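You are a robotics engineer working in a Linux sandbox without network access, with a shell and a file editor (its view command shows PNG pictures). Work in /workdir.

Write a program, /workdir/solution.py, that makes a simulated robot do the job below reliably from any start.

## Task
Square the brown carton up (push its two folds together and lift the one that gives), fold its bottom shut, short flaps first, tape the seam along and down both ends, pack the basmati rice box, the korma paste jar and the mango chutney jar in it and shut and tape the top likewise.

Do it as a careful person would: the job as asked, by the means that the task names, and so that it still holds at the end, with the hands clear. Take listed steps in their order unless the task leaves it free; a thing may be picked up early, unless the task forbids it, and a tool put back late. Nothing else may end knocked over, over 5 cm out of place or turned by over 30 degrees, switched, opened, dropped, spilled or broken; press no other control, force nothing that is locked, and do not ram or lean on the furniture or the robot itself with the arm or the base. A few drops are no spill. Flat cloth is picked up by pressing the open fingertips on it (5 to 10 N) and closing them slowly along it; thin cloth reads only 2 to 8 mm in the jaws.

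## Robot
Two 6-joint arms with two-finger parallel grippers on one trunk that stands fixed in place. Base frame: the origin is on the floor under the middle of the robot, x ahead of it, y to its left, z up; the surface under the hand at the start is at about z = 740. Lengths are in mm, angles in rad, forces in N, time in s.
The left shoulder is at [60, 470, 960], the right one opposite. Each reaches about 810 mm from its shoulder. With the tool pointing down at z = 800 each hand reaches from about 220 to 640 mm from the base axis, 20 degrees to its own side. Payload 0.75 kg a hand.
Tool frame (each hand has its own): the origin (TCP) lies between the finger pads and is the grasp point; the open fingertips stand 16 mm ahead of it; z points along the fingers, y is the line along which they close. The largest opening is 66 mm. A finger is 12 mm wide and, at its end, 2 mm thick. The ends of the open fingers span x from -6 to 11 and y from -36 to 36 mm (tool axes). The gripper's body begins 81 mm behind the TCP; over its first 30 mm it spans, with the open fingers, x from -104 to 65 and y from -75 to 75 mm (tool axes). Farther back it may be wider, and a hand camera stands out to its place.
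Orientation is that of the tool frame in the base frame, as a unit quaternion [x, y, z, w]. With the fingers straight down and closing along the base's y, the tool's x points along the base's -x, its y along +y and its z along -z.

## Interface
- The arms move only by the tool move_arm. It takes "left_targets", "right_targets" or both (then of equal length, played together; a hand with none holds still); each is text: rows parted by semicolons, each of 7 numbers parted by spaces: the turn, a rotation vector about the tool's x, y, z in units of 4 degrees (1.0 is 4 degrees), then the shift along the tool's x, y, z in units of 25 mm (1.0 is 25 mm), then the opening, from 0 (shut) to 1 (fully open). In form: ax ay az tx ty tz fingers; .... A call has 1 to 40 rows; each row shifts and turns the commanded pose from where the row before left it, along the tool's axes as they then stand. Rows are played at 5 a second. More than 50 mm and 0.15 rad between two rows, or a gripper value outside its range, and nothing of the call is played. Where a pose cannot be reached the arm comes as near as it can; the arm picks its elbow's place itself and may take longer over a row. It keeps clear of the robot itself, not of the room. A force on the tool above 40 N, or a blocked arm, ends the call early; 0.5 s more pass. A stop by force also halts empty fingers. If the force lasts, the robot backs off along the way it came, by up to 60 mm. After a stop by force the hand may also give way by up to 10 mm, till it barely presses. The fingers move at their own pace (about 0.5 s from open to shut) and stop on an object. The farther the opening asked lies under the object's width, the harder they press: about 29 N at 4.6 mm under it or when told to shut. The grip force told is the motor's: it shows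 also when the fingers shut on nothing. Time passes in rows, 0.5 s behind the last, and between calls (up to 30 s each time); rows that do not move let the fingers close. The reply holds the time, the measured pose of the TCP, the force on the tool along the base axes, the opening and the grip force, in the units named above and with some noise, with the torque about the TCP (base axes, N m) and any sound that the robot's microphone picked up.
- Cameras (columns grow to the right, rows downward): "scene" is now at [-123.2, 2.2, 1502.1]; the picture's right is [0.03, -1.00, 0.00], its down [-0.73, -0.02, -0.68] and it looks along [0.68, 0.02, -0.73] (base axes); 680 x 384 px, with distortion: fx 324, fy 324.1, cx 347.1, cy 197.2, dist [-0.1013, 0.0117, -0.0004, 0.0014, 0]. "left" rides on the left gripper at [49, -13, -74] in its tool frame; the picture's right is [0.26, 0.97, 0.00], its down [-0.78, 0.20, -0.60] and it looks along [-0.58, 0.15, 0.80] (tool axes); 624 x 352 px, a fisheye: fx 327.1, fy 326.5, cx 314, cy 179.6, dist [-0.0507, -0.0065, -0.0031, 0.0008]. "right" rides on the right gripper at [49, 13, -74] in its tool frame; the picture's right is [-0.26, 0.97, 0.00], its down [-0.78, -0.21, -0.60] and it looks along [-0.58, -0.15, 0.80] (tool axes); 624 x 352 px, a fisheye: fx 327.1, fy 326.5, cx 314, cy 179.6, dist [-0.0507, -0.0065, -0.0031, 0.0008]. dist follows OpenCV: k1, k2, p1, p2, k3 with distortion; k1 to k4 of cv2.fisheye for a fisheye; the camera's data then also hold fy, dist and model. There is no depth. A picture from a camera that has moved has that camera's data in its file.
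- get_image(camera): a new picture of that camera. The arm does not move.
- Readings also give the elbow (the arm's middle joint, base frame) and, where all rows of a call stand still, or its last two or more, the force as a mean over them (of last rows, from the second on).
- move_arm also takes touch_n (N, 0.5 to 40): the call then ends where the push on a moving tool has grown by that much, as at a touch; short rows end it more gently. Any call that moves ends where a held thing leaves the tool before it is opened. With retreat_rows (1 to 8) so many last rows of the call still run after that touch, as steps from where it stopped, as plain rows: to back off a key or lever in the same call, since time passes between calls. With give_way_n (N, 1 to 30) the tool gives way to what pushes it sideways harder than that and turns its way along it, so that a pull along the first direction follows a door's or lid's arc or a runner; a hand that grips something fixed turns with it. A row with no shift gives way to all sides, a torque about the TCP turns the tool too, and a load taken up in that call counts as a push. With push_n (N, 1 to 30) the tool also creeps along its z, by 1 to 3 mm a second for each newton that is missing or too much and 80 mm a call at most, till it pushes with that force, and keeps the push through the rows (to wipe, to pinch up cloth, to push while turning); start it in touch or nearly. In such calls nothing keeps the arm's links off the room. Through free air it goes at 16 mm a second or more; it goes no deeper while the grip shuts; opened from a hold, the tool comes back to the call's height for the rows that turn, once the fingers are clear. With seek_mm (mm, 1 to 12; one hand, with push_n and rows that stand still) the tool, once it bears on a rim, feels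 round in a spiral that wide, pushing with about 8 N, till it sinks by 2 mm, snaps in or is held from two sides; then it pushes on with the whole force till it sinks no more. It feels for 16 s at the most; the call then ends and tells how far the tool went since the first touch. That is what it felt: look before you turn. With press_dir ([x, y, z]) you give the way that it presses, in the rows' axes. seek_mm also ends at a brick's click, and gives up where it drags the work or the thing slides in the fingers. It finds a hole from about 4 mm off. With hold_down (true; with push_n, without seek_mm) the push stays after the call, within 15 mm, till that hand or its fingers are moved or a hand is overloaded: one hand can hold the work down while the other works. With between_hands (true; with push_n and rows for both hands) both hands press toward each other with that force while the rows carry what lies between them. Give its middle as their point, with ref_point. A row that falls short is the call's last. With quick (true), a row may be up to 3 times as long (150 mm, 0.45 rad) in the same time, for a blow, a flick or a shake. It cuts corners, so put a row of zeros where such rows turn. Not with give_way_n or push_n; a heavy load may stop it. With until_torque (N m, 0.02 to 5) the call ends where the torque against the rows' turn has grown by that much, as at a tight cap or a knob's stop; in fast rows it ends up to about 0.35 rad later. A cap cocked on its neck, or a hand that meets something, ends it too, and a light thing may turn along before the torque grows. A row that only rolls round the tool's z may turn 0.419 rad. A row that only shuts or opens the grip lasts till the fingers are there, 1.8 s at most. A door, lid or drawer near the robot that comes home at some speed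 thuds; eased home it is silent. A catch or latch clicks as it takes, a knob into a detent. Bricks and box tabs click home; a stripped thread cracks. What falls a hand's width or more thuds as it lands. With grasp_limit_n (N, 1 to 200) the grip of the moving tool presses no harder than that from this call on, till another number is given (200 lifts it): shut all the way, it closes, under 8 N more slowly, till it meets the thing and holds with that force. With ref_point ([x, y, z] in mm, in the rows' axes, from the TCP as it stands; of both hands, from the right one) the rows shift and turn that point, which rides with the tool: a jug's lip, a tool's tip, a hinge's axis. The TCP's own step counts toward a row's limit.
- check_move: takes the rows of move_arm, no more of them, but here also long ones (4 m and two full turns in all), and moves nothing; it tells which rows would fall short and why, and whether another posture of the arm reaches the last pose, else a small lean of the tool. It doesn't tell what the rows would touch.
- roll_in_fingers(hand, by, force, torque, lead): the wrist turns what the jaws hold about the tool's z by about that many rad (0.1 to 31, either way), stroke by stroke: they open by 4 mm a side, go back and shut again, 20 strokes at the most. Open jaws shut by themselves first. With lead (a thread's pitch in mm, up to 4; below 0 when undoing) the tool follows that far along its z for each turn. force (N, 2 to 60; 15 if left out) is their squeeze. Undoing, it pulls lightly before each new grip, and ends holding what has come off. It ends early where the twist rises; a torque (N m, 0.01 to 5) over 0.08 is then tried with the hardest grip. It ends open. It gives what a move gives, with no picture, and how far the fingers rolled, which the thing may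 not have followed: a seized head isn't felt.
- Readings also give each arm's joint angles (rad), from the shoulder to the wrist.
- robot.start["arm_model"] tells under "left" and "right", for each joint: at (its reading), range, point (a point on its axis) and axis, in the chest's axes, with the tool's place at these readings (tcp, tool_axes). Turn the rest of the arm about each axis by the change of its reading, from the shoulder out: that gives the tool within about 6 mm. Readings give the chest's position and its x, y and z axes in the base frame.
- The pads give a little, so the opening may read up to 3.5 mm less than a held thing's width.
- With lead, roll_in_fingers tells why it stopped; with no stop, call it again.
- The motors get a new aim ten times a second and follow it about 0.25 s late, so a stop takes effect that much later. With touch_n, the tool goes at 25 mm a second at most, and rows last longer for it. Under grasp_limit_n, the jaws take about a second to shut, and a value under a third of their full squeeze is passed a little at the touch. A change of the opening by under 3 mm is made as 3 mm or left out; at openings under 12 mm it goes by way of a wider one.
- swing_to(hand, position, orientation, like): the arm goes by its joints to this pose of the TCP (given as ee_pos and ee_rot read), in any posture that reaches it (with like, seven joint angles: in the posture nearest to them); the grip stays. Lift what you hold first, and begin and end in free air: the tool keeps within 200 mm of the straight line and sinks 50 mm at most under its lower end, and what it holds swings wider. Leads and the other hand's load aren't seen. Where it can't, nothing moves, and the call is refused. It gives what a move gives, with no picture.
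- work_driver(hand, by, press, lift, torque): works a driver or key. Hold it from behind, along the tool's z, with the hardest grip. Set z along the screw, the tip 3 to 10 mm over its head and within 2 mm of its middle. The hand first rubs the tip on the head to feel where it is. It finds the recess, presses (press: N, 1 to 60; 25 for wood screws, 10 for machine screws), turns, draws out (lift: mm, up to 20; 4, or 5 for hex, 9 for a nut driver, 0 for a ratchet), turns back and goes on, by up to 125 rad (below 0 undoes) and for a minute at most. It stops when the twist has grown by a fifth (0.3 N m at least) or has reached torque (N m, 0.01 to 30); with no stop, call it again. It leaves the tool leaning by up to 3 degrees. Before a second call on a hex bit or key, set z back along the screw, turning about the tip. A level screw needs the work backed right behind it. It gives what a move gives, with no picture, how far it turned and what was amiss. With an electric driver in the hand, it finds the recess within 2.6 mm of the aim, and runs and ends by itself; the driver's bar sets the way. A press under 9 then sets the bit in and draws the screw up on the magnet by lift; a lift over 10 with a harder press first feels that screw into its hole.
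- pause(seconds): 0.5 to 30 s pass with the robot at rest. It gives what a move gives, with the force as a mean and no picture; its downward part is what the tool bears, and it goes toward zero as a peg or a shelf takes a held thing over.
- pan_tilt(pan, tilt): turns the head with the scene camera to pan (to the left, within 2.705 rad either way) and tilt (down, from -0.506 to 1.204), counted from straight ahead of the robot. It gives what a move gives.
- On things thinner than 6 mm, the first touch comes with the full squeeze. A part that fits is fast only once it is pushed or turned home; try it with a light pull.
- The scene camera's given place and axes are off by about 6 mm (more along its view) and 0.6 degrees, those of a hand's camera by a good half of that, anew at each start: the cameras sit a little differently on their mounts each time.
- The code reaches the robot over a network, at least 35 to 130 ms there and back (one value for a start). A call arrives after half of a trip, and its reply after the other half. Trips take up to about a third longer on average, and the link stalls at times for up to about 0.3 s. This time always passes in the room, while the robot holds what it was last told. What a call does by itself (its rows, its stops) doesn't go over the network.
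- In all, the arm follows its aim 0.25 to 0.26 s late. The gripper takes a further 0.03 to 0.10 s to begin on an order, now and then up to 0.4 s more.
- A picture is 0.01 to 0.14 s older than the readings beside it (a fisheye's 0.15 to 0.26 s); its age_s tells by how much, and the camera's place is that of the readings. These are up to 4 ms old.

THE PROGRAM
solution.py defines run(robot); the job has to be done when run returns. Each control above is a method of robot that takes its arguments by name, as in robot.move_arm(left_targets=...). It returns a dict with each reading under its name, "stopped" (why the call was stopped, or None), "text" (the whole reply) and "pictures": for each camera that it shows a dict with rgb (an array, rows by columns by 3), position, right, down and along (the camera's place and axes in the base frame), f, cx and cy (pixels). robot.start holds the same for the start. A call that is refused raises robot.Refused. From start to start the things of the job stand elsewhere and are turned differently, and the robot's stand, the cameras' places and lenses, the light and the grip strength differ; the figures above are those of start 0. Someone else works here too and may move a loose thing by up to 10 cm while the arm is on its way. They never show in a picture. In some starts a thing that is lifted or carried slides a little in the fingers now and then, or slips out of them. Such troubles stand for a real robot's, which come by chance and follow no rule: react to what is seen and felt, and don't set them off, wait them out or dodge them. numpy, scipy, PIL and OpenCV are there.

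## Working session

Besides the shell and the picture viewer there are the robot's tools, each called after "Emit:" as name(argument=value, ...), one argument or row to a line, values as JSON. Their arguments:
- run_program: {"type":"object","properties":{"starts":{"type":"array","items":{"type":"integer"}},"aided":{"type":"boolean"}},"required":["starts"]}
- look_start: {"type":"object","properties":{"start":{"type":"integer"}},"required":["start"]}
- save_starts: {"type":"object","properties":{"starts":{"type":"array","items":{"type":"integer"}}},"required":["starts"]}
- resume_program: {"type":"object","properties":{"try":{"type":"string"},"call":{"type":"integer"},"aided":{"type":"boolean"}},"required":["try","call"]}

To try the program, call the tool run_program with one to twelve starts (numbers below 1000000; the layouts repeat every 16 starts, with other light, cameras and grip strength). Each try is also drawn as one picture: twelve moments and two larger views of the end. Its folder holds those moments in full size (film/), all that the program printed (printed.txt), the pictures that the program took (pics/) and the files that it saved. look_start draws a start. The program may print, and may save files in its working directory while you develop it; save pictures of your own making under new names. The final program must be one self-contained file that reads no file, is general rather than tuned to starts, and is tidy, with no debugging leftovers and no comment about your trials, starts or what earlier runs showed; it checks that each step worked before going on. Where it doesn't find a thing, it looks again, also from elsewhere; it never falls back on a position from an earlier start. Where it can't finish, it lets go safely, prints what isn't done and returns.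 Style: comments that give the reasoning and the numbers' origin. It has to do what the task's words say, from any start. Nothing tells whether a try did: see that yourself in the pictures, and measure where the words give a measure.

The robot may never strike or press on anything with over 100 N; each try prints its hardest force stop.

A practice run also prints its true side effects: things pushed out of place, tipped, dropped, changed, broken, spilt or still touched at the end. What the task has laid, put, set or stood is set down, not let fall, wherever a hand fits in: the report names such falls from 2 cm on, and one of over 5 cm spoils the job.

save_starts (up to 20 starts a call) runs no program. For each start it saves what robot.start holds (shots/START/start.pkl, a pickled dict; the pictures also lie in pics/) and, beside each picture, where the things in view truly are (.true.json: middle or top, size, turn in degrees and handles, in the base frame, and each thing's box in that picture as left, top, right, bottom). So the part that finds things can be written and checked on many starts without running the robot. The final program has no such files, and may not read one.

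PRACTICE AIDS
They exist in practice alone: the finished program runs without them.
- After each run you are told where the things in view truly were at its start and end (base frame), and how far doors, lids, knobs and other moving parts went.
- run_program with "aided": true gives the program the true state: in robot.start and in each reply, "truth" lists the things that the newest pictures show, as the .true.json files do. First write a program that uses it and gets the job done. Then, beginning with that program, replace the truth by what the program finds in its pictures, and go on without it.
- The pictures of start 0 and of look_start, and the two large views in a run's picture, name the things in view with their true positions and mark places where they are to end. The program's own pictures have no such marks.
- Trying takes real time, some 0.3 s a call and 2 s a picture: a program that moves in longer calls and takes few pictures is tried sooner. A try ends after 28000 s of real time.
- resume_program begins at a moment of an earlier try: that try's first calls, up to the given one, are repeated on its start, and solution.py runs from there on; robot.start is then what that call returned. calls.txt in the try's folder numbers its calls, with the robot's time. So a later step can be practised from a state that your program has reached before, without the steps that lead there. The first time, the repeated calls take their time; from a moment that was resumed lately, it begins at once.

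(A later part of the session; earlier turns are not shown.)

```bash
cd /workdir && cat src/c_model.py src/d_camera.py; cat dev/over.py; cat bld st sl
```

```text
# ------------------------------------------------------------------------------------------------
# The things of the job, as measured
# ------------------------------------------------------------------------------------------------

HALF_LONG, HALF_SHORT, CARD = 110, 75, 3.5     # half the carton's inside, and the card's thickness
HALF_WALL, FLAP = 51, 76
SHORT_DROP = 4                                 # the short flaps hinge one card's thickness under the long ones
LYING, BOTTOM_UP, ON_SIDE, UPRIGHT = "lying", "bottom up", "on its side", "upright"
# Height of the upper long flaps' hinges: on its open top flaps, and on its shut bottom.
HINGE = {BOTTOM_UP: TABLE + 177, UPRIGHT: TABLE + 105}


class Carton(namedtuple("Carton", "stance frame shear flaps")):
    """Shear is the angle at the left fold: 2 when flat, 90 when square.

    Flaps are the bottom's left, right, front and back, then the top's: 0 in line with the wall,
    90 shut. The frame is at the middle of the lowest wall when lying, else at the carton's middle.
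    """


Good = namedtuple("Good", "p yaw")
RICE, KORMA, MANGO = "rice box", "korma jar", "mango jar"
GOODS = (RICE, KORMA, MANGO)
RICE_HALF, JAR_RADIUS, GOOD_HEIGHT = (52.5, 23), 27, 69



def discs(name, middle, yaw):
    """Middles of the jar-sized discs that cover a thing: the rice box counts as three in a row."""
    return [middle + along * heading(yaw) for along in ((-32, 0, 32) if name == RICE else (0,))]


# The tape gun lies on its side; in its frame, w runs from the handle toward the roller.
HANDLE_U, HANDLE_W, HANDLE_TOP = -17, (-156, -30), TABLE + 44

# ------------------------------------------------------------------------------------------------
# Pictures
# ------------------------------------------------------------------------------------------------

class View:
    """A picture with its camera's geometry. mend is a small turn of the camera, found by calibration."""

    def __init__(self, picture, mend=np.eye(3)):
        self.rgb = np.float32(picture["rgb"])
        self.eye = vec(*picture["position"])
        a, _, b = np.linalg.svd(np.column_stack([picture["right"], picture["down"], picture["along"]]))
        self.axes = a @ b @ mend
        self.focal, self.middle = vec(picture["f"], picture["fy"]), vec(picture["cx"], picture["cy"])
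        self.dist, self.fisheye = vec(*picture["dist"]), picture["model"] == "fisheye"

    def pixels(self, points):
        x, y, z = np.moveaxis((points - self.eye) @ self.axes, -1, 0)
        k = self.dist
        if self.fisheye:
            r = np.hypot(x, y) + 1e-9
            t = np.arctan2(r, z)
            scale = t * np.polyval([*k[::-1], 1], t * t) / r
            return np.stack([x * scale, y * scale], -1) * self.focal + self.middle
        x, y = x / z, y / z
        r2 = x * x + y * y
        scale = 1 + r2 * (k[0] + r2 * (k[1] + r2 * k[4]))
        return np.stack([x * scale + 2 * k[2] * x * y + k[3] * (r2 + 2 * x * x),
                         y * scale + k[2] * (r2 + 2 * y * y) + 2 * k[3] * x * y], -1) * self.focal + self.middle

    def rays(self, pixels):
        matrix = np.vstack([np.column_stack([np.diag(self.focal), self.middle]), Z])
        undistort = cv2.fisheye.undistortPoints if self.fisheye else cv2.undistortPoints
        flat = undistort(np.asarray(pixels, float).reshape(-1, 1, 2), matrix, self.dist).reshape(np.shape(pixels))
        return np.concatenate([flat, np.ones_like(flat[..., :1])], -1) @ self.axes.T

    def on_level(self, pixels, z):
        """Where the pixels' rays meet the level z."""
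        rays = self.rays(pixels)
        return self.eye + rays * (z - self.eye[2]) / rays[..., 2:]

    def sample(self, image, points):
        """An image of the picture's size, read off where the points appear; 0 outside it."""
        return read_off(image, self.pixels(points))


def read_off(image, pixels):
    flat = np.float32(pixels).reshape(-1, 2)
    rows = np.pad(flat, ((0, -len(flat) % 1024), (0, 0))).reshape(-1, 1024, 2)
    values = cv2.remap(np.float32(image), rows, None, cv2.INTER_LINEAR).reshape(-1, *image.shape[2:])
    return values[:len(flat)].reshape(*pixels.shape[:-1], *image.shape[2:])


def handle_in(view, gun):
    """The gun's frame from its red handle, seen from close above; None if it isn't there."""
    w, u = np.mgrid[-150:20, -70:40]
    rgb = view.sample(view.rgb, gun.c + u[..., None] * gun.u + w[..., None] * gun.w + HANDLE_TOP * Z)
    red = (rgb[..., 0] > 1.75 * rgb[..., 1]) & (rgb[..., 0] > 40) & (rgb[..., 1] < 2.2 * rgb[..., 2] + 8)
    labels, count = ndimage.label(ndimage.binary_closing(ndimage.binary_opening(red), np.ones((7, 7))))
    if not count:
        return None
    handle = ndimage.binary_fill_holes(labels == np.bincount(labels.ravel())[1:].argmax() + 1)
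    runs, count = ndimage.label([row.any() and 17 < np.ptp(u[0, row]) < 32 for row in handle])
    rows = np.flatnonzero(runs == np.bincount(runs, runs > 0).argmax())
    if not count or len(rows) < 50:
        return None
    slope, offset = np.polyfit(w[rows, 0], [(u[i, handle[i]].min() + u[i, handle[i]].max()) / 2 for i in rows], 1)
    front = w[rows, 0].max() + 2
    end = Frame(gun.at(offset + slope * front, front, 0), gun.psi + np.degrees(np.arctan(slope)))
    return Frame(end.at(-HANDLE_U, -HANDLE_W[1], 0), end.psi)

# ---------------- development overlay ----------------
import os, pickle, sys, traceback, time
np.set_printoptions(precision=1, suppress=True, linewidth=220)
TRUTH = {}; FRESH = set(); N = [0]
def _short(n): return n.replace('brown carton ', '')
_call = Arms.call
def call(self, control, **k):
    N[0] += 1
    try: r = _call(self, control, **k)
    except Setback:
        N[0] -= 1; raise
    if control in ('get_image', 'move_arm') and r.get('truth'): FRESH.clear()
    for t in r.get('truth', []):
        TRUTH[_short(t['name'])] = t
        if control in ('get_image', 'move_arm'): FRESH.add(_short(t['name']))
    for l in r['text'].split('\n'):
        if not l.startswith(('time', 'left_', 'right_', 'chest', 'head pan', 'taken', 'stops so far', 'left joints allow', 'right joints allow', 'heard: rip')) or 'snap' in l or 'thud' in l: print(f'    >>[{N[0]}]', l[:250])
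    if control == 'get_image':
        c = k['camera']; os.makedirs('p', exist_ok=True); p = r['pictures'][c]
        pickle.dump((p, r.get('truth'), {a: v for a, v in self.reply.items() if a not in ('pictures', 'truth')}, dict(NOTE)), open(f'p/{N[0]:03d}{c[0]}.pkl', 'wb'))
    elif VERBOSE[0] and control in ('move_arm', 'swing_to'):
        hs = [h for h in HANDS if h + '_targets' in k or k.get('hand') == h]
        print(f'  [{N[0]}]', *[f'{h[0]} {self.measured(h).p.round().astype(int)} e{(self.measured(h).p - self.aim[h].p).round().astype(int)} F{self.force(h).round().astype(int)} w{self.width(h)} |' for h in hs], brief() if control == 'move_arm' else '')
        if VERBOSE[0] > 1: NOTE['what'] = 'film'; self.call('get_image', camera='scene')
    return r
Arms.call = call
VERBOSE = [0]; NOTE = {}
WALLS = ('left', 'right', 'front', 'back')
def angles(all=False):
    return ' '.join(''.join(w[0] for w in k.split()) + f"={TRUTH[k]['now']:.0f}" for k in sorted(FRESH) if 'now' in TRUTH[k] and 1.5 < abs(TRUTH[k]['now']) and (k == "left wall" or not 88 < TRUTH[k]["now"] < 92) and k not in ('back wall', 'right wall'))
def brief():
    try: c = true_carton(TRUTH, FRESH, JOB[0].carton)
    except Exception: c = None
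    return (f"({c.frame.c[0]:.0f},{c.frame.c[1]:.0f}) {wrap(c.frame.psi):.0f} t{NOTE['tilt']:.0f} " if c else '') + angles()
def true_carton(T, fresh, guess=None):
    sh = next((f(T[k]['now']) for k, f in (('left wall', lambda a: a), ('right wall', lambda a: a), ('back wall', lambda a: 180 - a)) if k in fresh and 'now' in T[k]), T['left wall']['now'] if 'left wall' in T else guess.shear if guess else 90)
    d = vec(-sin(sh), -cos(sh), 0)
    mid = {'front': -76.75 * d, 'back': 76.75 * d, 'left': 111.75 * Y, 'right': -111.75 * Y}
    if sh < 60:
        o = -75 * d; n = vec(-cos(sh), sin(sh), 0); e = 3.5 * X
        mid = {'front': o, 'back': -o - e, 'left': 110 * Y - e, 'right': -110 * Y}
    A, B = [], []
    for s in WALLS:
        k = 'brown carton' if s == 'front' else s + ' wall'
        if k in fresh: A.append(mid[s]); B.append(T[k]['centre'])
        for end, z in (('bottom', -1), ('top', 1)):
            k = f'{s} {end} flap'
            if k in fresh: A.append(mid[s] + z * Z * (51 if s in ('front', 'back') else 47)); B.append(T[k]['pivot'])
    if 'brown carton' in fresh and 'inside' in fresh:
        C = vec(*T['brown carton']['centre']); y = heading(T['brown carton']['yaw']); y = y * np.sign(y @ (guess.frame.u if guess else Y))
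        A += [mid['front'] + vec(-76.5, 0, -45), mid['front'] + 100 * Y]; B += [T['inside']['top'], C + 100 * y]
    if len(A) < 3: return None
    A, B = np.array(A), np.array(B, float); R = Rotation.align_vectors(B - B.mean(0), A - A.mean(0))[0].as_matrix(); c = B.mean(0) - R @ A.mean(0)
    st = max(((LYING, -R[2, 0]), (ON_SIDE, R[2, 0]), (UPRIGHT, R[2, 2]), (BOTTOM_UP, -R[2, 2]), ('end', abs(R[2, 1]))), key=lambda x: x[1])
    if st[0] == LYING: c = c + R @ mid['front']
    flaps = tuple(T[k]['now'] if k in T else (guess.flaps[i] if guess else 0) for i, k in enumerate(f'{s} {e} flap' for e in ('bottom', 'top') for s in WALLS))
    out = Carton(st[0], Frame(c, bearing(R[:, 1]) - 90), sh, flaps); NOTE['tilt'] = np.degrees(np.arccos(min(1, st[1]))); NOTE['z'] = c[2]
    return out
def tell(c): return f'{c.stance} {c.frame.c[:2]} psi {wrap(c.frame.psi):.1f} sh {c.shear:.0f} flaps {np.round(c.flaps).astype(int)}'
TNAME = {RICE: 'basmati rice box', KORMA: 'korma paste jar', MANGO: 'mango chutney jar'}
def true_gun(T):
    g = T['red tape gun']; return Frame(g['centre'], g['yaw'])
def true_roller(T, axes):
    g = T['red tape gun']; C = vec(*g['centre']); e = unit(C - g['handles'][0]); up = -(axes @ turn(Y, -GUN_LEAN))[:, 2]
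    gz = unit(up - e * (e @ up)); gx = turn(gz, -10.36) @ e
    return C + 138 * gx - 55 * np.cross(gz, gx)
class TruthEyes:
    def __init__(s, arms): s.arms = arms
    def pic(s, cam, what, **k): NOTE.clear(); NOTE.update(what=what, **k); return s.arms.call('get_image', camera=cam)
    def calibrate(s):
        a = s.arms; a.call('pan_tilt', pan=-0.04, tilt=0.88)
        for l, r in (((340, 70, 870), (340, -190, 870)), ((430, 190, 860), (450, -400, 860))):
            g = {'left': fingers_at('left', vec(*l), Y, 20, 90), 'right': fingers_at('right', vec(*r), -Y, 20, -90)}
            a.swing({h: p.shifted(60 * Z) for h, p in g.items()}); a.glide(g, rest=2); s.pic('scene', 'calib')
        for h in HANDS: a.put_at(h, HOME[h])
    def flat_carton(s): return s.carton(Carton(LYING, LYING_AT, 2, (0,) * 8))
    def carton(s, guess):
        s.pic('scene', 'carton', guess=(guess.stance, guess.frame.c, guess.frame.psi, guess.shear, guess.flaps)); c = true_carton(TRUTH, FRESH, guess); n = N[0]
        for cam in ('right', 'left'):
            if c is None or (guess.shear < 80 and not FRESH & {'left wall', 'right wall', 'back wall'}):
                had = set(FRESH); s.pic(cam, 'extra'); FRESH.update(had); c = true_carton(TRUTH, FRESH, guess)
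        if c is not None: pickle.dump((c.stance, c.frame.c, c.frame.psi, c.shear, c.flaps, NOTE['tilt'], NOTE['z']), open(f'p/{n:03d}.true', 'wb'))
        if c is None: print('   no carton in truth', FRESH); return guess
        print(f'   [{N[0]}]', tell(c), f"tilt {NOTE['tilt']:.0f} z {NOTE['z']:.0f}", '' if c.stance == guess.stance else 'WRONG STANCE')
        if c.stance != guess.stance: raise GiveUp('stance')
        return c
    def goods(s):
        s.pic('scene', 'goods'); return {n: Good(level(TRUTH[t]['centre']), TRUTH[t]['yaw']) for n, t in TNAME.items() if t in TRUTH}
    def good_under_hand(s, name, good):
        s.pic('left', 'good', name=name, guess=(good.p, good.yaw)); t = TRUTH[TNAME[name]]; print('    ', name, t['centre'], t['yaw'], t.get('tilt'), 'was', good.p[:2])
        return Good(level(t['centre']), t['yaw'])
    def room(s, name, goods):
        star = TRUTH['gold star']['centre'] if 'gold star' in TRUTH else (395, 245, 0); print('   star', star if 'gold star' in TRUTH else None)
        D = [(g.p + a * heading(g.yaw), 27) for n, g in goods.items() if n != name for a in ((-30, 0, 30) if n == RICE else (0,))] + [(level(star), 30)]
        D += [(level(star) + vec(-65 + i * 62, 61 + 31 * i + j * 62, 0), 15) for i in range(2) for j in range(3)] + [(level(star) + vec(90 + 20 * i, 25 + j * 20, 0), 22) for j in range(8) for i in range(3)] + [(level(star) + vec(235, 150 + j * 40, 0), 30) for j in range(7)]
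        return lambda P: np.minimum(np.min([np.linalg.norm(P - c, axis=1) - r for c, r in D], 0), P[:, 0] - (star[0] - 215) + 10)
    def gun(s):
        s.pic('scene', 'gun')
        if 'red tape gun' not in FRESH:
            s.arms.put_at('right', Pose(vec(400, -500, 1020), DOWN)); s.pic('right', 'gun')
        return true_gun(TRUTH)
    def gun_under_hand(s, gun):
        g = handle_in(View(s.pic('right', 'gun hover', guess=(gun.c, gun.psi))['pictures']['right']), gun)
        print('   handle', None if g is None else (gun.local(g.at(-17, -47, 0)), round(g.psi - gun.psi, 1)))
        return g or gun
    def tape_on(s, carton):
        a, f = s.arms, carton.frame; pose = within_reach('right', Pose(f.at(-205, -15, HINGE[carton.stance] + 60), turn(Z, f.psi + 90) @ DOWN, 1))
        a.swing({'right': pose}); a.glide({'right': pose}, rest=1); s.pic('right', 'far end', guess=(carton.stance, f.c, f.psi)); a.put_at('right', HOME['right'])
    def roller(s, guess):
        s.pic('scene', 'roller', guess=guess); m = s.arms.measured('right')
        if 'red tape gun' not in FRESH: print('   gun not in truth'); return guess
        r = m.axes.T @ (true_roller(TRUTH, m.axes) - m.p); print(f'   [{N[0]}] roller', turn(Y, GUN_LEAN) @ r, JOB[0].carton.frame.local(m.p + m.axes @ r)); return r
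if EYES == "truth": Eyes = TruthEyes
import warnings; warnings.simplefilter("ignore")
JOB = []
def save(job, i):
    os.makedirs('state', exist_ok=True); a = job.arms
    st = dict(job={k: v for k, v in vars(job).items() if k not in ('arms', 'eyes')}, aim=a.aim, eyes={k: v for k, v in vars(job.eyes).items() if k != 'arms'}, i=i, T=TRUTH, reply={k: v for k, v in a.reply.items() if k != 'pictures'})
    import io
    class P(pickle.Pickler):
        def reducer_override(s, o):
            if type(o).__name__ in ('Pose', 'Carton', 'Good'): return dict, ({'_t': type(o).__name__, 'a': tuple(o)},)
            if type(o).__name__ == 'Frame': return dict, ({'_t': 'Frame', 'a': (o.c, o.psi)},)
            return NotImplemented
    P(open(f'state/{N[0]}.pkl', 'wb')).dump(st)
def revive(o):
    if isinstance(o, dict): return globals()[o['_t']](*map(revive, o['a'])) if '_t' in o else {k: revive(v) for k, v in o.items()}
    if type(o) in (list, tuple): return type(o)(map(revive, o))
    return o
def run(robot):
    old = sys.stdout; sys.stdout = open('log.txt', 'w', buffering=1)
    try:
        job = Job(robot); JOB.append(job); first = 0
        if RESUME:
            st = revive(pickle.load(open(f'/workdir/runs/{RESUME[0]}/state/{RESUME[1]}.pkl', 'rb')))
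            vars(job).update(st['job']); job.arms.aim = st['aim']; vars(job.eyes).update(st['eyes']); first = st['i']; TRUTH.update(st['T']); N[0] = RESUME[1]; job.arms.reply = st['reply']
        for i in range(first, min(LAST + 1, len(Job.STEPS))):
            save(job, i); VERBOSE[0] = LOUD.get(i, 1); print(f'== {i} {Job.STEPS[i]} @{N[0]} t={job.arms.reply["time"]:.0f} real {time.time() - T0:.0f}')
            getattr(job, Job.STEPS[i])()
        save(job, i + 1); print('== done @', N[0], f'real {time.time() - T0:.0f}')
    except Exception:
        print(''.join(traceback.format_exc().splitlines(True)[-14:]).replace('~', '').replace('^', ''))
        try: NOTE['what'] = 'film'; job.arms.call('get_image', camera='scene')
        except Exception: pass
    sys.stdout = old
T0 = time.time()
#!/usr/bin/env python3
# bld [eyes=truth] [last=N] [loud=i:level,...] [from=run@call] [x=extra.py] [final]
import sys,glob,os,py_compile
a=dict(x.split('=',1) if '=' in x else (x,1) for x in sys.argv[1:])
src=''.join(open(f).read() for f in sorted(glob.glob('/workdir/src/*.py')))
if 'final' not in a:
    res=None
    if 'from' in a:
        r,c=a['from'].split('@'); res=(os.path.basename(sorted(glob.glob(f'/workdir/runs/{r}*'))[0]),int(c))
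    loud={int(k):int(v) for k,v in (x.split(':') for x in a.get('loud','').split(',') if x)}
    src+=f"\nRESUME={res!r}; EYES={a.get('eyes','truth')!r}; LAST={int(a.get('last',99))}; LOUD={loud!r}\n"+open('/workdir/dev/over.py').read()
    if 'x' in a: src+=open(a['x']).read()
open('/workdir/solution.py','w').write(src); py_compile.compile('/workdir/solution.py',doraise=True)
#!/bin/bash
# st [run] : last step and failure of each start
n=${1:-$(ls /workdir/runs | sort | tail -1 | cut -c1-3)}
for d in $(ls -d /workdir/runs/${n}_* | sort -V); do echo "## $(basename $d) $(grep '^== ' $d/log.txt | tail -1)"; grep 'Setback\|GiveUp\|Error\|MOVED\|thud\|^!!' $d/log.txt | grep -v raise| cut -c1-150; done
#!/bin/bash
# sl start step [laststep] [run]: log of these steps
n=${4:-$(ls /workdir/runs | sort | tail -1 | cut -c1-3)}
awk -v a=$2 -v b=${3:-$2} '/^== [0-9]/{f=($2>=a&&$2<=b)} f' /workdir/runs/${n}_start$1/log.txt | grep -v '^  File\|^Trace\|^ *$\|^    [a-z]' | sed 's/\[ \+/[/g; s/  \+/ /g; s/ lw=90//; s/ t0//; s/ w0.0//g' | cut -c1-${W:-165}
```

```bash
cd /workdir && sed -n 1,340p src/e_job.py
```

```text
# ------------------------------------------------------------------------------------------------
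# The job
# ------------------------------------------------------------------------------------------------

# Where the carton is worked on. Only near this place and turn do both hands reach all its flaps
# and the tape gun both its end walls.
WORK = Frame((342, -52), 58)
LYING_AT = Frame((415, -85), 0)
STANDING_AT = Frame((352, -50), 0)
# What the carton and the left fingers sweep: while it lies, and while it is turned over.
SWEPT = ([LYING_AT.at(u, w, 0) for u in (-300, 135) for w in (-127, 127)] + [LYING_AT.at(240, 0, 0)]
         + [WORK.at(u, w, 0) for u in (-120, 120) for w in (-90, 170)])

GUN_LEAN = 45
ROLLER = turn(Y, -GUN_LEAN) @ vec(192, 30, 0)


def both(make):
    return {hand: make(hand, SIDE[hand]) for hand in HANDS}


def on_flap(hand, frame, outward, half, hinge, angle, radius, lean, camera, gap=6, aside=0):
    """Fingertips gap mm outside a flap that stands at an angle, radius mm from its hinge."""
    tip = (frame.c + outward * (half - radius * sin(angle) + gap * cos(angle))
           + Z * (hinge + radius * cos(angle) + gap * sin(angle)) + aside)
    return fingers_at(hand, tip, outward, lean, camera)


def on_short_flap(hand, frame, stance, angle, radius, lean, push=0, **more):
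    outward = SIDE[hand] * frame.u
    pose = on_flap(hand, frame, outward, HALF_LONG, HINGE[stance] - SHORT_DROP, angle, radius, lean, -135, **more)
    return pose.shifted(overreach(hand, pose.p, -push * outward))


def on_long_flap(hand, frame, stance, angle, radius=60, gap=6, up=0):
    s = SIDE[hand]
    tip = frame.at(s * 18, s * (HALF_SHORT - radius * sin(angle) + gap * cos(angle)),
                   HINGE[stance] + radius * cos(angle) + gap * sin(angle) + up)
    return fingers_at(hand, tip, s * unit(frame.u + 0.8 * frame.w), 30, 180)


def pinching(frame, point, pitch, swung=0):
    """Jaws that close on a flap whose hinge runs along u, the fingers pitched down from w."""
    fingers = frame.w * cos(pitch) - Z * sin(pitch)
    return Pose(point, tool_axes(fingers, np.cross(frame.u, fingers)) @ turn(Y, swung))


class Job:
    def __init__(self, robot):
        self.arms = Arms(robot)
        self.eyes = Eyes(self.arms)
        self.carton = None
        self.goods = {}
        self.packed = []
        self.gun_rest = None
        self.roller = ROLLER

    def look(self, **expected):
        self.carton = self.eyes.carton(self.carton._replace(**expected))
        return self.carton.frame

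    def begin(self):
        for hand in HANDS:
            self.arms.put_at(hand, HOME[hand])
        self.eyes.calibrate()
        self.carton = self.eyes.flat_carton()

    # --- goods ---------------------------------------------------------------------------------

    @staticmethod
    def grip_on(name, good):
        p = vec(good.p[0], good.p[1], TABLE + 57)
        if name == RICE:
            pose = either_way("left", Pose(p, tool_axes(-Z, heading(good.yaw + 90))), 0)
        else:
            pose = Pose(p, tool_axes(-Z, np.cross(Z, p - SHOULDER["left"])))
        return pose

    def pick(self, name):
        arms = self.arms
        for _ in range(4):
            good = self.goods[name]
            upright = self.grip_on(name, good)
            grip = within_reach("left", upright)
            hover = grip.shifted(48 * Z)
            arms.swing({"left": within_reach("left", grip.shifted(190 * Z)).gripping(1)})
            arms.glide({"left": hover}, step=20, rest=1)
            arms.settle({"left": hover.p})
            seen = self.eyes.good_under_hand(name, good)
            self.goods[name] = seen
            if norm(seen.p - good.p) < 15:
                break
            arms.glide({"left": within_reach("left", grip.shifted(190 * Z))})
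        else:
            raise Setback(f"the {name} does not stay put")
        arms.shift({"left": level(seen.p - good.p) + Z * (grip.p[2] - arms.measured("left").p[2])}, step=8, rest=1)
        arms.settle({"left": grip.p + level(seen.p - good.p)}, weights=(1, 1, 1))
        arms.grip({"left": 0})
        if not 36 < arms.width("left") < 58:
            raise Setback(f"the {name} is not in the jaws")
        return upright.axes.T @ grip.axes, arms.measured("left").p[2] - TABLE

    def put(self, name, pose, height, over):
        arms = self.arms
        arms.glide({"left": arms.raised("left", over)}, step=15)
        arms.swing({"left": within_reach("left", pose.shifted(Z * (over - pose.p[2])))}, step=25, spin=6)
        pose, hover = (within_reach("left", pose.shifted(Z * up), limit=FULL_STRETCH - 8) for up in (height, height + 75))
        arms.glide({"left": hover}, step=12, rest=1)
        arms.settle({"left": hover.p})
        arms.glide({"left": pose._replace(p=arms.aim["left"].p - 45 * Z)}, step=8)
        arms.set_down({"left": pose.p[2]})
        arms.grip({"left": (arms.width("left") + 11) / OPENING})
        arms.glide({"left": arms.raised("left", over)}, step=12)

    def off_the_work(self, points):
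        """How far each point lies outside what the work sweeps, the flat carton's present place included."""
        corners = SWEPT + [self.carton.frame.at(u, w, 0) for u, w in ((135, -127), (235, 0), (135, 127))]
        hull = cv2.convexHull(np.float32(corners)[:, :2].copy())
        return np.array([-cv2.pointPolygonTest(hull, (p[0], p[1]), True) for p in points])

    def in_the_way(self, name):
        good = self.goods[name]
        return (self.off_the_work(discs(name, good.p, good.yaw)).min() < JAR_RADIUS + 22
                or stretch("left", self.grip_on(name, good)) > STRETCH)

    def parking(self, name, room):
        """The roomiest spot near the work, and outside it, where the hand can take the thing from straight above."""
        x, y = np.mgrid[260:620:8, 100:520:8]
        spots = np.stack([x.ravel(), y.ravel(), 0 * x.ravel()], 1).astype(float)
        reach = np.linalg.norm(spots - level(SHOULDER["left"]), axis=1)
        spots = spots[(reach > 235) & (reach < 558)]
        best = None
        for yaw in (90, 135, 0) if name == RICE else (0,):
            outside = np.min([self.off_the_work(disc) for disc in discs(name, spots, yaw)], 0) - JAR_RADIUS
            free = np.min([room(disc) for disc in discs(name, spots, yaw)], 0) - JAR_RADIUS
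            cost = outside + 10 * np.maximum(0, 30 - free) + 1e4 * ((outside < 36) | (free < 10))
            if best is None or cost.min() < best[0]:
                best = cost.min(), Good(spots[cost.argmin()], yaw)
        if best[0] >= 1e4:
            raise GiveUp(f"there is no room to put the {name} aside")
        return best[1]

    def make_room(self):
        while True:
            self.goods = self.eyes.goods()
            names = [name for name in GOODS if self.in_the_way(name)]
            if not names:
                return
            name = min(names, key=lambda n: norm(self.goods[n].p - SHOULDER["left"]))
            spot = self.parking(name, self.eyes.room(name, self.goods))
            lean, height = self.pick(name)
            # A leaned grip must keep its lean; turn it so that the wrist stays bent, off its singular straight.
            plain = self.grip_on(name, spot)
            options = [Pose(plain.p, turn(Z, spin) @ plain.axes @ lean)
                       for spin in ((0, 180) if name == RICE else (0, 60, -60, 120, -120))]

            def awkward(pose):
                q = joints_for("left", pose)
                if q is None or (pose.p - 104 * pose.axes[:, 0])[0] < 200:
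                    return 1e3
                return abs(q[5]) / 10 + max(0, abs(q[5]) - 160) * 10 + max(0, 25 - q[4]) * 2

            self.put(name, Pose(spot.p + TABLE * Z, min(options, key=awkward).axes), height, TABLE + 165)
            self.arms.put_at("left", HOME["left"])

    def pack(self):
        arms = self.arms
        for name, u, w in ((RICE, 60, 0), (KORMA, -2, -32), (MANGO, -2, 32)):
            frame = self.look()
            self.goods.update(self.eyes.goods())
            lean, height = self.pick(name)
            pose = Pose(frame.at(u, w, TABLE + 2 * CARD), tool_axes(-Z, frame.u * np.sign(w or 1)))
            pose = either_way("left", pose.shifted(height * Z), 0).shifted(-height * Z) if name == RICE else pose
            self.put(name, pose, height, TABLE + 255)
            arms.put_at("left", HOME["left"])
            self.packed.append(name)

    # --- squaring up ---------------------------------------------------------------------------

    @staticmethod
    def at_folds(frame, shear=0, push=0, gap=0, up=0, jaws=0, left=None):
        """Fingertips at the lying carton's folds, pushing them together with so many N.

        The right hand is leaned as far as the tape gun beside it allows. With its jaws apart,
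        its outer finger stands on the table and its inner finger is the one that pushes.
        The left hand leans toward its shoulder, unless its lean and camera are given.
        """
        inner = (jaws / 2 + 2) * (frame.u * cos(25) + Z * sin(25))
        fold = {"left": frame.at(112 + gap, 0, TABLE + 1 + up),
                "right": frame.at(-110 - 152 * cos(shear) - gap, 0, TABLE + 152 * sin(shear) + up)
                + 2 * inner[2] * Z - inner}
        line = unit(fold["left"] - fold["right"])
        hold = {"left": (frame.u, *left) if left else (heading(110), 30, 90),
                "right": (-frame.u, 25, -90, jaws / OPENING)}
        share = {"left": -0.65, "right": 1}
        return lambda hand: fingers_at(
            hand, fold[hand] + overreach(hand, fold[hand], share[hand] * push * line), *hold[hand])

    def land_at_folds(self, frame, hands, **hold):
        """Feels for the table beside the folds; gives what to add to each hand's poses to be level with it."""
        arms = self.arms
        hover, beside = (self.at_folds(frame, gap=15, up=up, **hold) for up in (30, 0))
        arms.come({h: hover(h) for h in hands}, TABLE + 160)
        arms.settle({h: hover(h).p for h in hands})
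        if not self.look().near(frame, 10, 4):
            raise Setback("the carton has been moved")
        arms.set_down({h: beside(h).p[2] + 2 for h in hands})
        return {h: Z * (arms.measured(h).p[2] - beside(h).p[2]) for h in hands}

    def through(self, offsets, *ways, **options):
        self.arms.glide({h: [way(h).shifted(offset) for way in ways] for h, offset in offsets.items()}, **options)

    def drag(self, frame, place, spots):
        """Slides the flat carton by fingertips pressed on it, at so many mm along it for each hand."""
        arms = self.arms

        def on_top(frame, up):
            tips = {h: frame.at(u, 0, TABLE + 11 + up) for h, u in spots.items()}
            return {h: fingers_at(h, tip, unit(level(SHOULDER[h] - tip)), 8, -90 * SIDE[h], grip=0.5)
                    for h, tip in tips.items()}

        hover = on_top(frame, 25)
        arms.come(hover, TABLE + 160)
        arms.settle({h: pose.p for h, pose in hover.items()})
        arms.set_down({h: pose.p[2] for h, pose in on_top(frame, 0).items()})
        sunk = {h: Z * (arms.aim[h].p[2] - pose.p[2]) for h, pose in on_top(frame, 0).items()}
        # The arms trail their aim by some 12 mm under this drag.
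        beyond = Frame(place.c + (place.c - frame.c) * 12 / max(12, norm(place.c - frame.c)), place.psi)
        stages = [Frame(frame.c + (beyond.c - frame.c) * t, frame.psi + (beyond.psi - frame.psi) * t)
                  for t in np.linspace(0, 1, 5)] + [place]
        arms.glide({h: [on_top(stage, 0)[h].shifted(sunk[h]) for stage in stages] for h in spots},
                   step=5, spin=2, rest=1, push_n=3)
        arms.leave(list(spots), TABLE + 160)

    def fetch_all(self):
        """Brings the flat carton to where both hands work well; never to the right, where the tape gun lies."""
        for _ in range(5):
            frame = self.look()
            place = Frame((LYING_AT.c[0], max(LYING_AT.c[1], frame.c[1])), 0)
            if frame.near(place, 22, 7):
                return
            if norm(level(frame.at(70, 0, 0) - SHOULDER["left"])) < 640:
                spots = {"left": 75, "right": -135}
            else:
                spots, place = {"right": -75}, Frame(place.c, frame.psi)
            self.drag(frame, place, spots)
            self.carton = self.carton._replace(frame=place)
        raise Setback("the flat carton does not slide to its place")

    def span(self):
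        left, right = (pose.p + TIP * pose.axes[:, 2] for pose in map(self.arms.measured, HANDS))
        return norm(left - right)

    def close_in(self, frame, hold):
        """The left tip stays on the table, and the right one slides the carton up to it.

        A fingertip pushed along the table can dig in, so its aim never leads by more than 10 N, and rises if it sticks.
        """
        arms = self.arms
        offsets = self.land_at_folds(frame, HANDS, **hold)
        offsets["right"] += 4 * Z
        for _ in range(8):
            before = self.span()
            aim = arms.aim["right"]
            ahead = 22 + frame.u @ (arms.measured("right").p - aim.p)
            height = self.at_folds(frame, **hold)("right").p[2] + offsets["right"][2]
            arms.shift({"right": ahead * frame.u + (height - aim.p[2]) * Z}, step=7, rest=1)
            if before - self.span() < 4:
                if self.span() < 380 + hold["jaws"] / 2:
                    break
                offsets["right"] += 2 * Z
        for hand in HANDS:
            offsets[hand] += frame.u * (frame.u @ (arms.measured(hand).p - self.at_folds(frame, **hold)(hand).p))
        return offsets

    def break_toggle(self, jaws, push):
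        """Flat, the walls are a toggle only 3 mm off its dead point, which gives only to a push right at the creases."""
        frame, hold = self.carton.frame, dict(jaws=jaws, left=(37, 90))
        offsets = self.close_in(frame, hold)

        def stage(shear, push=0, **more):
            return self.at_folds(frame, shear, push, **hold, **more)

        self.through(offsets, stage(0, 14), step=7, rest=1)
        self.through(offsets, stage(8, push), stage(12, push), step=6, rest=3)
        self.through(offsets, stage(20, 0.85 * push), stage(36, 14), step=6, rest=2)
        self.through(offsets, stage(20, 5), stage(12), step=8)
        self.through({"right": offsets["right"]}, stage(12, gap=40, up=10), step=10, rest=1)
        self.look(frame=Frame(frame.at(offsets["left"] @ frame.u, 0, 0), frame.psi), shear=10)
        return offsets

    def open_up(self):
        # The right crease is 8.7 mm high: jaws 16.5 mm apart and leaned by 25 degrees put the inner tip there.
        arms, frame = self.arms, self.carton.frame
        offsets = self.break_toggle(16.5, 19)

        def stage(shear, push=0, gap=0, up=0):
            late = np.clip((shear - 50) / 25, 0, 1)
            fold = {"left": frame.at(112 + gap + 20 * late * -cos(shear), 0, TABLE + 1 + 20 * late + up),
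                    "right": frame.at(-110 - 152 * cos(shear) - gap, 0, TABLE + max(2, 152 * sin(shear) - 18) + up)}
            line = unit(fold["left"] - fold["right"])
            hold = {"left": (frame.u, 37 + 11 * late, 90), "right": (-frame.u, np.interp(shear, (15, 60), (25, 8)), -90)}
            share = {"left": -0.8, "right": 1}
            return lambda hand: fingers_at(hand, fold[hand] + overreach(hand, fold[hand], share[hand] * push * line), *hold[hand])

        self.through(offsets, stage(8, gap=25), step=8, rest=1)
        self.through(offsets, stage(8, 4), stage(20, 8), stage(36, 9), step=6, rest=1)
        self.through(offsets, stage(50, 8), stage(62, 7), stage(75, 6), step=7, spin=3, rest=1)
        self.through(offsets, stage(88, 5), stage(100, 4), step=7, spin=3, rest=2)
        self.through(offsets, stage(75, 2), stage(55, 1), stage(40), step=12, spin=4)
        self.through(offsets, stage(40, gap=40, up=15), step=12, spin=4)
        arms.leave(HANDS, TABLE + 200)
        self.look(shear=40)

    def stand_up(self):
        """Takes the carton by the raised bottom flap and stands it on its top flaps.

        Jaws that shut at a slant would press it flat again, so they tilt it about its far edge as they shut.
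        """
        arms, frame, shear = self.arms, self.carton.frame, self.carton.shear
        length, height = 2 * HALF_WALL + FLAP + 50, 6 + 150 * sin(shear)

        def flap(tilt, up=0):
            return frame.at(-150 * cos(shear), HALF_WALL + FLAP - length * cos(tilt) + 0.5 * height * sin(tilt),
                            TABLE + length * sin(tilt) + height * cos(tilt) + up)

        before = pinching(frame, flap(0, 32) - 32 * frame.w, 50).gripping(1)
        arms.swing({"right": before.shifted(110 * Z)})
        arms.glide({"right": before}, step=20)
        arms.glide({"right": pinching(frame, flap(0, 7), 44)}, step=10, spin=3, rest=1)
        arms.glide({"right": [pinching(frame, flap(tilt, 14), pitch).gripping(opening) for tilt, pitch, opening in
                              ((3, 42, 0.5), (10, 35, 0.3), (17, 28, 0.15), (22, 24, 0))]}, step=8, spin=3, rest=3)
        if arms.width("right") < 1.5:
            raise Setback("the bottom flap is not in the jaws")
        stand = STANDING_AT.at(-75 * cos(shear), 75 * sin(shear), HINGE[BOTTOM_UP] + 62)
        arms.glide({"right": [pinching(frame, flap(22, 75), 45), pinching(frame, flap(22, 105) + 15 * frame.w, 65),
                              pinching(STANDING_AT, stand + 50 * Z, 90)]}, step=15, spin=4, rest=1)
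        arms.set_down({"right": stand[2] + 12})
        arms.let_go({"right": 0.45})
```

```bash
cd /workdir && sed -n 340,690p src/e_job.py
```

```text
        arms.let_go({"right": 0.45})
        arms.leave(["right"], TABLE + 300)
        self.look(stance=BOTTOM_UP, frame=STANDING_AT)

    def pinch_short_flaps(self, twist):
        """Takes both upper short flaps; gives the hands' poses for any place and shear of the carton."""
        arms, carton = self.arms, self.carton
        height = HINGE[carton.stance] - SHORT_DROP + 68
        # The inner fingers go down the middle of the wedge between a short flap and its long neighbour.
        slope = np.tan(np.radians(min(carton.shear, 45)))
        aside = np.clip(46 / slope - HALF_SHORT, 0, 38)
        opening = np.clip((HALF_SHORT + aside) * slope, 32, 52) / OPENING

        def plain(frame, shear, s):
            jaws = heading(frame.psi + shear)
            return Pose(frame.at(s * HALF_LONG, 0, height) + aside * s * np.cross(jaws, Z), tool_axes(-Z, jaws))

        spin = both(lambda h, s: plain(carton.frame, carton.shear, s).axes.T
                    @ either_way(h, plain(carton.frame, carton.shear, s), twist).axes)

        def poses(frame, shear, up=0):
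            def pose(h, s):
                p, axes, _ = plain(frame, shear, s)
                return within_reach(h, Pose(p + up * Z, axes @ spin[h]), axes[:, 1])
            return both(pose)

        hover = poses(carton.frame, carton.shear, 45)
        arms.come({h: pose.gripping(opening) for h, pose in hover.items()}, height + 45)
        arms.glide(poses(carton.frame, carton.shear), step=10, rest=1)
        arms.grip({h: 0 for h in HANDS})
        if min(map(arms.width, HANDS)) < 1.5:
            raise Setback("a short flap is not in the jaws")
        return poses

    def steer(self, poses):
        """Brings the pinched carton square to its place. The pads give in twist, so the eyes have the last word."""
        aim, across = WORK, WORK.psi + 90
        for _ in range(4):
            self.arms.glide(poses(aim, across - aim.psi), step=8, spin=3, rest=1)
            frame = self.look(frame=WORK, shear=90)
            if frame.near(WORK, 7, 2) and abs(self.carton.shear - 90.5) < 2.5:
                break
            aim = Frame(aim.c + WORK.c - frame.c, aim.psi + WORK.psi - frame.psi)
            across += WORK.psi + 90.5 - frame.psi - self.carton.shear

    def square(self):
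        """Card springs back, so the corners are bent as far past square as they go."""
        poses = self.pinch_short_flaps(60)
        halfway = Frame((STANDING_AT.c + WORK.c) / 2, WORK.psi / 2)
        ways = [poses(STANDING_AT, 90), poses(STANDING_AT, 146), poses(halfway, 146 - halfway.psi)]
        self.arms.glide({h: [way[h] for way in ways[:2]] for h in HANDS}, step=12, spin=4, rest=2)
        self.arms.glide(ways[2], step=12, spin=4)
        self.steer(poses)

    # --- flaps ---------------------------------------------------------------------------------

    # A fingertip's way round a short flap: the flap's angle, the radius, the hand's lean, the push in N.
    FOLD_IN = ((20, 64, 20, 2), (40, 62, 20, 3), (55, 60, 20, 3))
    FOLD_DOWN = ((75, 59, 20, 1), (95, 58, 20))
    CREASE = ((120, 55, 14), (145, 50, 6), (165, 46, 0, -1), (190, 46, 0, -2))
    BACK_OUT = ((150, 46, 4), (115, 50, 12), (65, 52, 15))

    def fold_short_bottom(self):
        """The squared carton still springs back by 10 degrees, and then its short flaps jam on the long ones.

        So the left hand presses it on the table till the right flap is far enough in to keep it square.
        """
        arms, frame, high = self.arms, self.carton.frame, HINGE[BOTTOM_UP] + 120

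        def way(hand, *stages, **more):
            return [on_short_flap(hand, frame, BOTTOM_UP, *stage, **more) for stage in stages]

        def by_outer_finger(angle, radius, lean, push, camera, jaws):
            pose = on_flap("right", frame, -frame.u, HALF_LONG, HINGE[BOTTOM_UP] - SHORT_DROP, angle, radius, lean, camera,
                           gap=3, aside=aside * frame.w)
            inward = pose.axes[:, 1] * np.sign(pose.axes[:, 1] @ frame.u)
            return pose.shifted(jaws / 2 * inward + overreach("right", pose.p, push * frame.u)).gripping(jaws / OPENING)

        aside = np.clip(frame.local(arms.measured("right").p)[1], -15, 15)
        pinch = arms.aim["left"]
        arms.shift({"left": Z * (arms.measured("left").p[2] - 6 - pinch.p[2]) + overreach("left", pinch.p, -3 * frame.u),
                    "right": overreach("right", arms.aim["right"].p, 3 * frame.u)}, step=6, rest=1)
        arms.glide({"right": [by_outer_finger(*stage) for stage in
                              ((8, 54, 2, 3, -90, 14), (20, 56, 8, 3, -100, 30), (40, 57, 15, 3, -115, 45))]}, step=7, spin=4, rest=1)
        arms.glide({"right": [by_outer_finger(*stage) for stage in
                              ((60, 57, 20, 2, -135, 45), (80, 57, 20, 1, -135, 45), (97, 57, 20, 0, -135, 30),
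                               (100, 57, 20, 0, -135, 0))]}, step=7, spin=4, rest=2)
        arms.let_go({"left": 0.6})
        arms.glide({"left": arms.raised("left", high)}, step=14)
        arms.come({"left": way("left", (0, 64, 20), gap=26)[0]}, high)
        arms.glide({"left": way("left", *self.FOLD_IN, *self.FOLD_DOWN)}, step=7, rest=1)
        arms.glide({h: way(h, *self.CREASE) for h in HANDS}, step=7, spin=4, rest=3)
        arms.glide({h: way(h, *self.BACK_OUT) for h in HANDS}, step=8, spin=4)
        arms.leave(HANDS, high)
        self.look(flaps=(85, 85, 0, 0, 0, 0, 0, 0))

    def fold_long_bottom(self):
        arms, frame = self.arms, self.carton.frame
        arms.come(both(lambda h, s: on_long_flap(h, frame, BOTTOM_UP, 0, gap=30)), HINGE[BOTTOM_UP] + 115)
        arms.glide(both(lambda h, s: [on_long_flap(h, frame, BOTTOM_UP, a) for a in (0, 20, 40, 60, 75, 90, 100)]),
                   step=7, rest=5)
        arms.glide(both(lambda h, s: on_long_flap(h, frame, BOTTOM_UP, 50, up=30)), step=10)
        arms.leave(HANDS, HINGE[BOTTOM_UP] + 105)
        self.look(flaps=(90, 90, 50, 50, 0, 0, 0, 0))

    def splay(self):
        arms = self.arms
        for pair, half, drop, most, lean, camera, flaps in (
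                ("u", HALF_LONG, SHORT_DROP, 78, 14, -135, (-32, -32, 0, 0)),
                ("w", HALF_SHORT, 0, 90, 18, 135, (-32, -32, -28, -28))):
            frame = self.carton.frame

            def way(*stages):
                return both(lambda h, s: [on_flap(h, frame, s * getattr(frame, pair), half, HINGE[UPRIGHT] - drop,
                                                  -angle, 54, lean, camera, gap=-gap) for angle, gap in stages])

            arms.come({h: poses[0] for h, poses in way((0, 16)).items()}, HINGE[UPRIGHT] + 120)
            arms.glide(way(*[(angle, 5) for angle in np.linspace(15, most, 5)]), step=7, rest=3)
            arms.glide(way((most - 25, 12), (40, 12), (15, 12)), step=10)
            arms.leave(HANDS, HINGE[UPRIGHT] + 120)
            self.look(flaps=(90, 90, 90, 90, *flaps))

    def fold_top(self):
        arms, frame = self.arms, self.look()
        high = HINGE[UPRIGHT] + 120

        def short(hand, *stages, **more):
            aside = 22 * frame.w if hand == "left" else 0
            return [on_short_flap(hand, frame, UPRIGHT, *stage, aside=aside, **more) for stage in stages]

        arms.come({h: short(h, (-60, 83, 20), gap=0)[0] for h in HANDS}, high)
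        arms.glide({h: short(h, (-25, 64, 20), (-5, 64, 20), *self.FOLD_IN, *self.FOLD_DOWN) for h in HANDS}, step=7, spin=4)
        arms.glide({"left": short("left", *[(112, 52, 12)] * 4), "right": short("right", *self.CREASE)},
                   step=7, spin=4, rest=3)
        arms.glide({"right": short("right", *self.BACK_OUT)}, step=8, spin=4)
        for hand in ("right", "left"):
            arms.leave([hand], high)
            arms.come({hand: on_long_flap(hand, frame, UPRIGHT, -62, 86, gap=0)}, high)
            arms.glide({hand: [on_long_flap(hand, frame, UPRIGHT, a) for a in (-22, -5, 20, 45, 70, 90, 102)]},
                       step=7, rest=3)
        arms.glide(both(lambda h, s: on_long_flap(h, frame, UPRIGHT, 50, up=30)), step=10)
        arms.leave(HANDS, high)
        self.look(flaps=(90, 90, 90, 90, 90, 90, 50, 50))

    # --- tape ----------------------------------------------------------------------------------

    def take_gun(self):
        arms = self.arms
        gun = self.eyes.gun()

        def grip_on(gun):
            return Pose(gun.at(HANDLE_U, -47, TABLE + 28), turn(Z, gun.psi + 180) @ DOWN @ turn(Y, GUN_LEAN), 0.9)

        arms.swing({"right": grip_on(gun).shifted(200 * Z)})
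        arms.glide({"right": grip_on(gun).shifted(60 * Z)}, step=20, rest=1)
        grip = grip_on(self.eyes.gun_under_hand(gun))
        arms.glide({"right": grip.shifted(45 * Z)}, step=8, rest=1)
        arms.settle({"right": grip.p})
        arms.shift({"right": -45 * Z}, step=10, rest=1)
        arms.grip({"right": 0})
        if not 17 < arms.width("right") < 27:
            raise Setback("the tape gun's handle is not in the jaws")
        self.gun_rest = arms.measured("right")._replace(axes=grip.axes)
        self.roller = ROLLER
        arms.shift({"right": 200 * Z}, step=12)

    def put_gun_back(self):
        arms, rest = self.arms, self.gun_rest
        arms.swing({"right": rest.shifted(200 * Z)}, step=25, spin=6)
        arms.glide({"right": rest.shifted(30 * Z)}, step=12, rest=1)
        arms.settle({"right": rest.p})
        arms.set_down({"right": rest.p[2]})
        arms.grip({"right": 0.8})
        self.gun_rest = None
        arms.shift({"right": 150 * Z}, step=15)
        arms.put_at("right", HOME["right"])

    def gun_pose(self, frame, u, w, z, tilt):
        nose = -Z * cos(tilt) + frame.u * sin(tilt)
        axes = tool_axes(frame.w, np.cross(frame.w, nose)) @ turn(Y, GUN_LEAN)
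        return Pose(frame.at(u, w, z) - axes @ self.roller, axes)

    def roller_at(self, frame):
        pose = self.arms.measured("right")
        return frame.local(pose.p + pose.axes @ self.roller)

    def roll(self, frame, u=0, w=0, z=0, tilt=0, push=None, step=5, rest=0):
        """Shifts the roller and tilts the gun about it; with push (a force), pressing all the way."""
        aim = self.arms.aim["right"]
        axes = turn(frame.w, tilt) @ aim.axes
        goal = Pose(aim.p + (aim.axes - axes) @ self.roller + u * frame.u + w * frame.w + z * Z, axes)
        options = {} if push is None else dict(push_n=norm(push), press_dir=(aim.axes.T @ unit(push)).tolist())
        self.arms.glide({"right": goal}, step=step, spin=3, rest=rest, **options)
        if push is not None:
            self.arms.aim["right"] = self.arms.aim["right"]._replace(p=self.arms.measured("right").p + 8 * unit(push))

    def place_roller(self, frame, u, z):
        for _ in range(2):
            self.roller = self.eyes.roller(self.roller)
            miss = vec(u, 0, z) - self.roller_at(frame)
            if norm(miss) < 3:
                break
            self.roll(frame, *miss, step=8, rest=1)

    def press_on(self, tip, outward, lean):
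        arms = self.arms
        hover = fingers_at("left", tip, outward, lean, 0, grip=1)
        arms.glide({"left": hover}, step=12, spin=5, rest=1)
        arms.settle({"left": hover.p})

    def tape(self):
        self.slide_home()
        arms, frame = self.arms, self.carton.frame
        top = HINGE[self.carton.stance] + 2
        shut = (90,) * 8 if self.carton.stance == UPRIGHT else (90, 90, 90, 90, 0, 0, 0, 0)

        seam = fingers_at("left", frame.at(72, 0, top + 75), frame.u, 30, 0, grip=1)
        arms.come({"left": seam}, top + 100)
        arms.settle({"left": seam.p})
        arms.shift({"left": -82 * Z}, step=8, rest=1)
        arms.grip({"left": 0.66})
        frame = self.look(flaps=shut)

        self.take_gun()
        arms.swing({"right": self.gun_pose(frame, -175, -40, top + 20, 22)}, step=25, spin=6)
        arms.glide({"right": self.gun_pose(frame, -170, 0, top - 10, 25)}, step=12, rest=1)
        self.place_roller(frame, -165, top - 10)
        self.place_roller(frame, -150, top - 52)
        self.roll(frame, u=-88 - self.roller_at(frame)[0], rest=1)
        for _ in range(6):
            u, w, z = self.roller_at(frame)
            if z > top + 8:
                break
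            self.roll(frame, w=-0.5 * w, z=min(30, top + 14 - z), step=4)
        self.roll(frame, tilt=-15)
        self.roll(frame, z=-10, push=-4 * Z, step=3)

        def along(*stops):
            for stop in stops:
                u, w, _ = self.roller_at(frame)
                self.roll(frame, u=stop - u, w=-0.7 * w, push=-3.5 * Z, step=6)

        along(-104, -45, 15)
        arms.shift({"left": 45 * Z}, step=12)
        self.press_on(frame.at(45, 52, top + 35), frame.w, 45)
        arms.shift({"left": -42 * Z}, step=8, rest=1)
        frame = self.look()
        self.roller = self.eyes.roller(self.roller)
        along(65, 112)

        self.roll(frame, z=25, rest=1)
        self.roll(frame, u=15, tilt=-35)
        self.roll(frame, tilt=-32, rest=1)
        self.place_roller(frame, 140, top - 7)
        self.roll(frame, u=-12, push=-6 * frame.u, step=3, rest=3)
        for _ in range(4):
            self.roll(frame, z=-15, push=-6 * frame.u, step=3)
        self.roll(frame, u=30, rest=1)
        arms.heard = ""
        for _ in range(4):
            aim = arms.aim["right"]
            arms.glide({"right": Pose(aim.p + 25 * Z, turn(frame.w, 10) @ aim.axes)}, spin=3, rest=1)
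        arms.put_at("right", arms.measured("right"))
        arms.glide({"right": [self.gun_pose(frame, 170, 0, top + 70, -10), self.gun_pose(frame, 60, -150, top + 80, 0)]},
                   step=18)
        arms.leave(["left"], top + 100)
        self.put_gun_back()
        self.look()
        self.eyes.tape_on(self.carton)

    # --- turning over --------------------------------------------------------------------------

    def take_by_the_ends(self, w, z):
        """Squeezes the end walls between two fingertips, 17 mm of overreach giving about 10 N.

        Gives a function that moves the fingertips through stages of frame, w, z and gap from the walls.
        """
        arms, frame = self.arms, self.carton.frame

        def poses(frame, w, z, gap=-17):
            return both(lambda h, s: fingers_at(h, frame.at(s * (HALF_LONG + CARD + gap), w, z),
                                                frame.u if s > 0 else -unit(frame.u + 0.5 * frame.w),
                                                35, -90 if s > 0 else 180))

        hover = poses(frame, w, z, 22)
        arms.come(hover, HINGE[self.carton.stance] + 100)
        arms.settle({h: pose.p for h, pose in hover.items()}, weights=(1, 1, 1), within=7)
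        offset = {h: arms.aim[h].p - hover[h].p for h in HANDS}

        def through(*stages, **options):
            ways = [poses(*stage) for stage in stages]
            arms.glide({h: [way[h].shifted(offset[h]) for way in ways] for h in HANDS}, **options)

        through((frame, w, z), step=5, rest=2)
        return through

    def slide_home(self):
        """Slides the carton back to its place when the work has pushed it off."""
        for _ in range(3):
            frame = self.carton.frame
            if frame.near(WORK, 14, 4):
                return
            z = HINGE[self.carton.stance] - 22
            through = self.take_by_the_ends(0, z)
            through((WORK, 4, z), step=6, spin=2, rest=1)
            through((WORK, 4, z, 25), step=7)
            self.arms.leave(HANDS, HINGE[self.carton.stance] + 100)
            self.look(frame=WORK)

    def tip_over(self):
        frame, (w, z) = self.carton.frame, TIP_AT
        through = self.take_by_the_ends(w, z)
        through(*[(frame, w + dw, z + dz) for dw, dz in ((2, 15), (7, 30), (20, 50), (45, 72), (75, 85))], step=5, rest=2)
        through((WORK, 10, TABLE + 105 - w), (WORK, 10, TABLE + 78 - w), step=7, spin=2, rest=1)
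        through((WORK, 10, TABLE + 80 - w, 25), step=8)
        self.arms.leave(HANDS, TABLE + 230)
        self.look(stance=ON_SIDE, frame=Frame(WORK.at(0, 35, 0), WORK.psi))

    def set_upright(self):
        arms, frame = self.arms, self.carton.frame

        def pose(frame, w, z, pitch):
            p, axes, _ = pinching(frame, frame.at(0, w, z), pitch, -22)
            return within_reach("right", Pose(p, axes @ turn(Z, 180)), axes[:, 1])

        before = pose(frame, -HALF_WALL - 105, 912, 40).gripping(1)
        arms.swing({"right": pose(frame, -HALF_WALL - 110, 1000, 45).gripping(1)})
        arms.glide({"right": before}, step=20, rest=1)
        arms.settle({"right": before.p}, weights=(1, 1, 1))
        arms.shift({"right": 48 * frame.w - 12 * Z}, step=10, rest=1)
        arms.grip({"right": 0})
        if arms.width("right") < 1.5:
            raise Setback("the top flap is not in the jaws")
        arms.glide({"right": [pose(frame, -HALF_WALL - 50, 950, 58), pose(frame, -HALF_WALL - 15, 1005, 80),
                              pose(WORK, -45, 1015, 88)]}, step=10, spin=4, rest=2)
        arms.glide({"right": [pose(WORK, w, z, pitch) for w, z, pitch in
                              ((-35, 980, 88), (16, 960, 88), (55, 930, 85), (77, 903, 82))]}, step=8, rest=1)
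        arms.let_go({"right": 0.6})
        arms.leave(["right"], TABLE + 220)
        self.look(stance=UPRIGHT, frame=WORK)

    STEPS = ("begin", "make_room", "fetch_all", "open_up", "stand_up", "square", "fold_short_bottom", "fold_long_bottom", "tape",
             "tip_over", "set_upright", "slide_home", "splay", "pack", "fold_top", "tape")


TIP_AT = (-60, 853)
```

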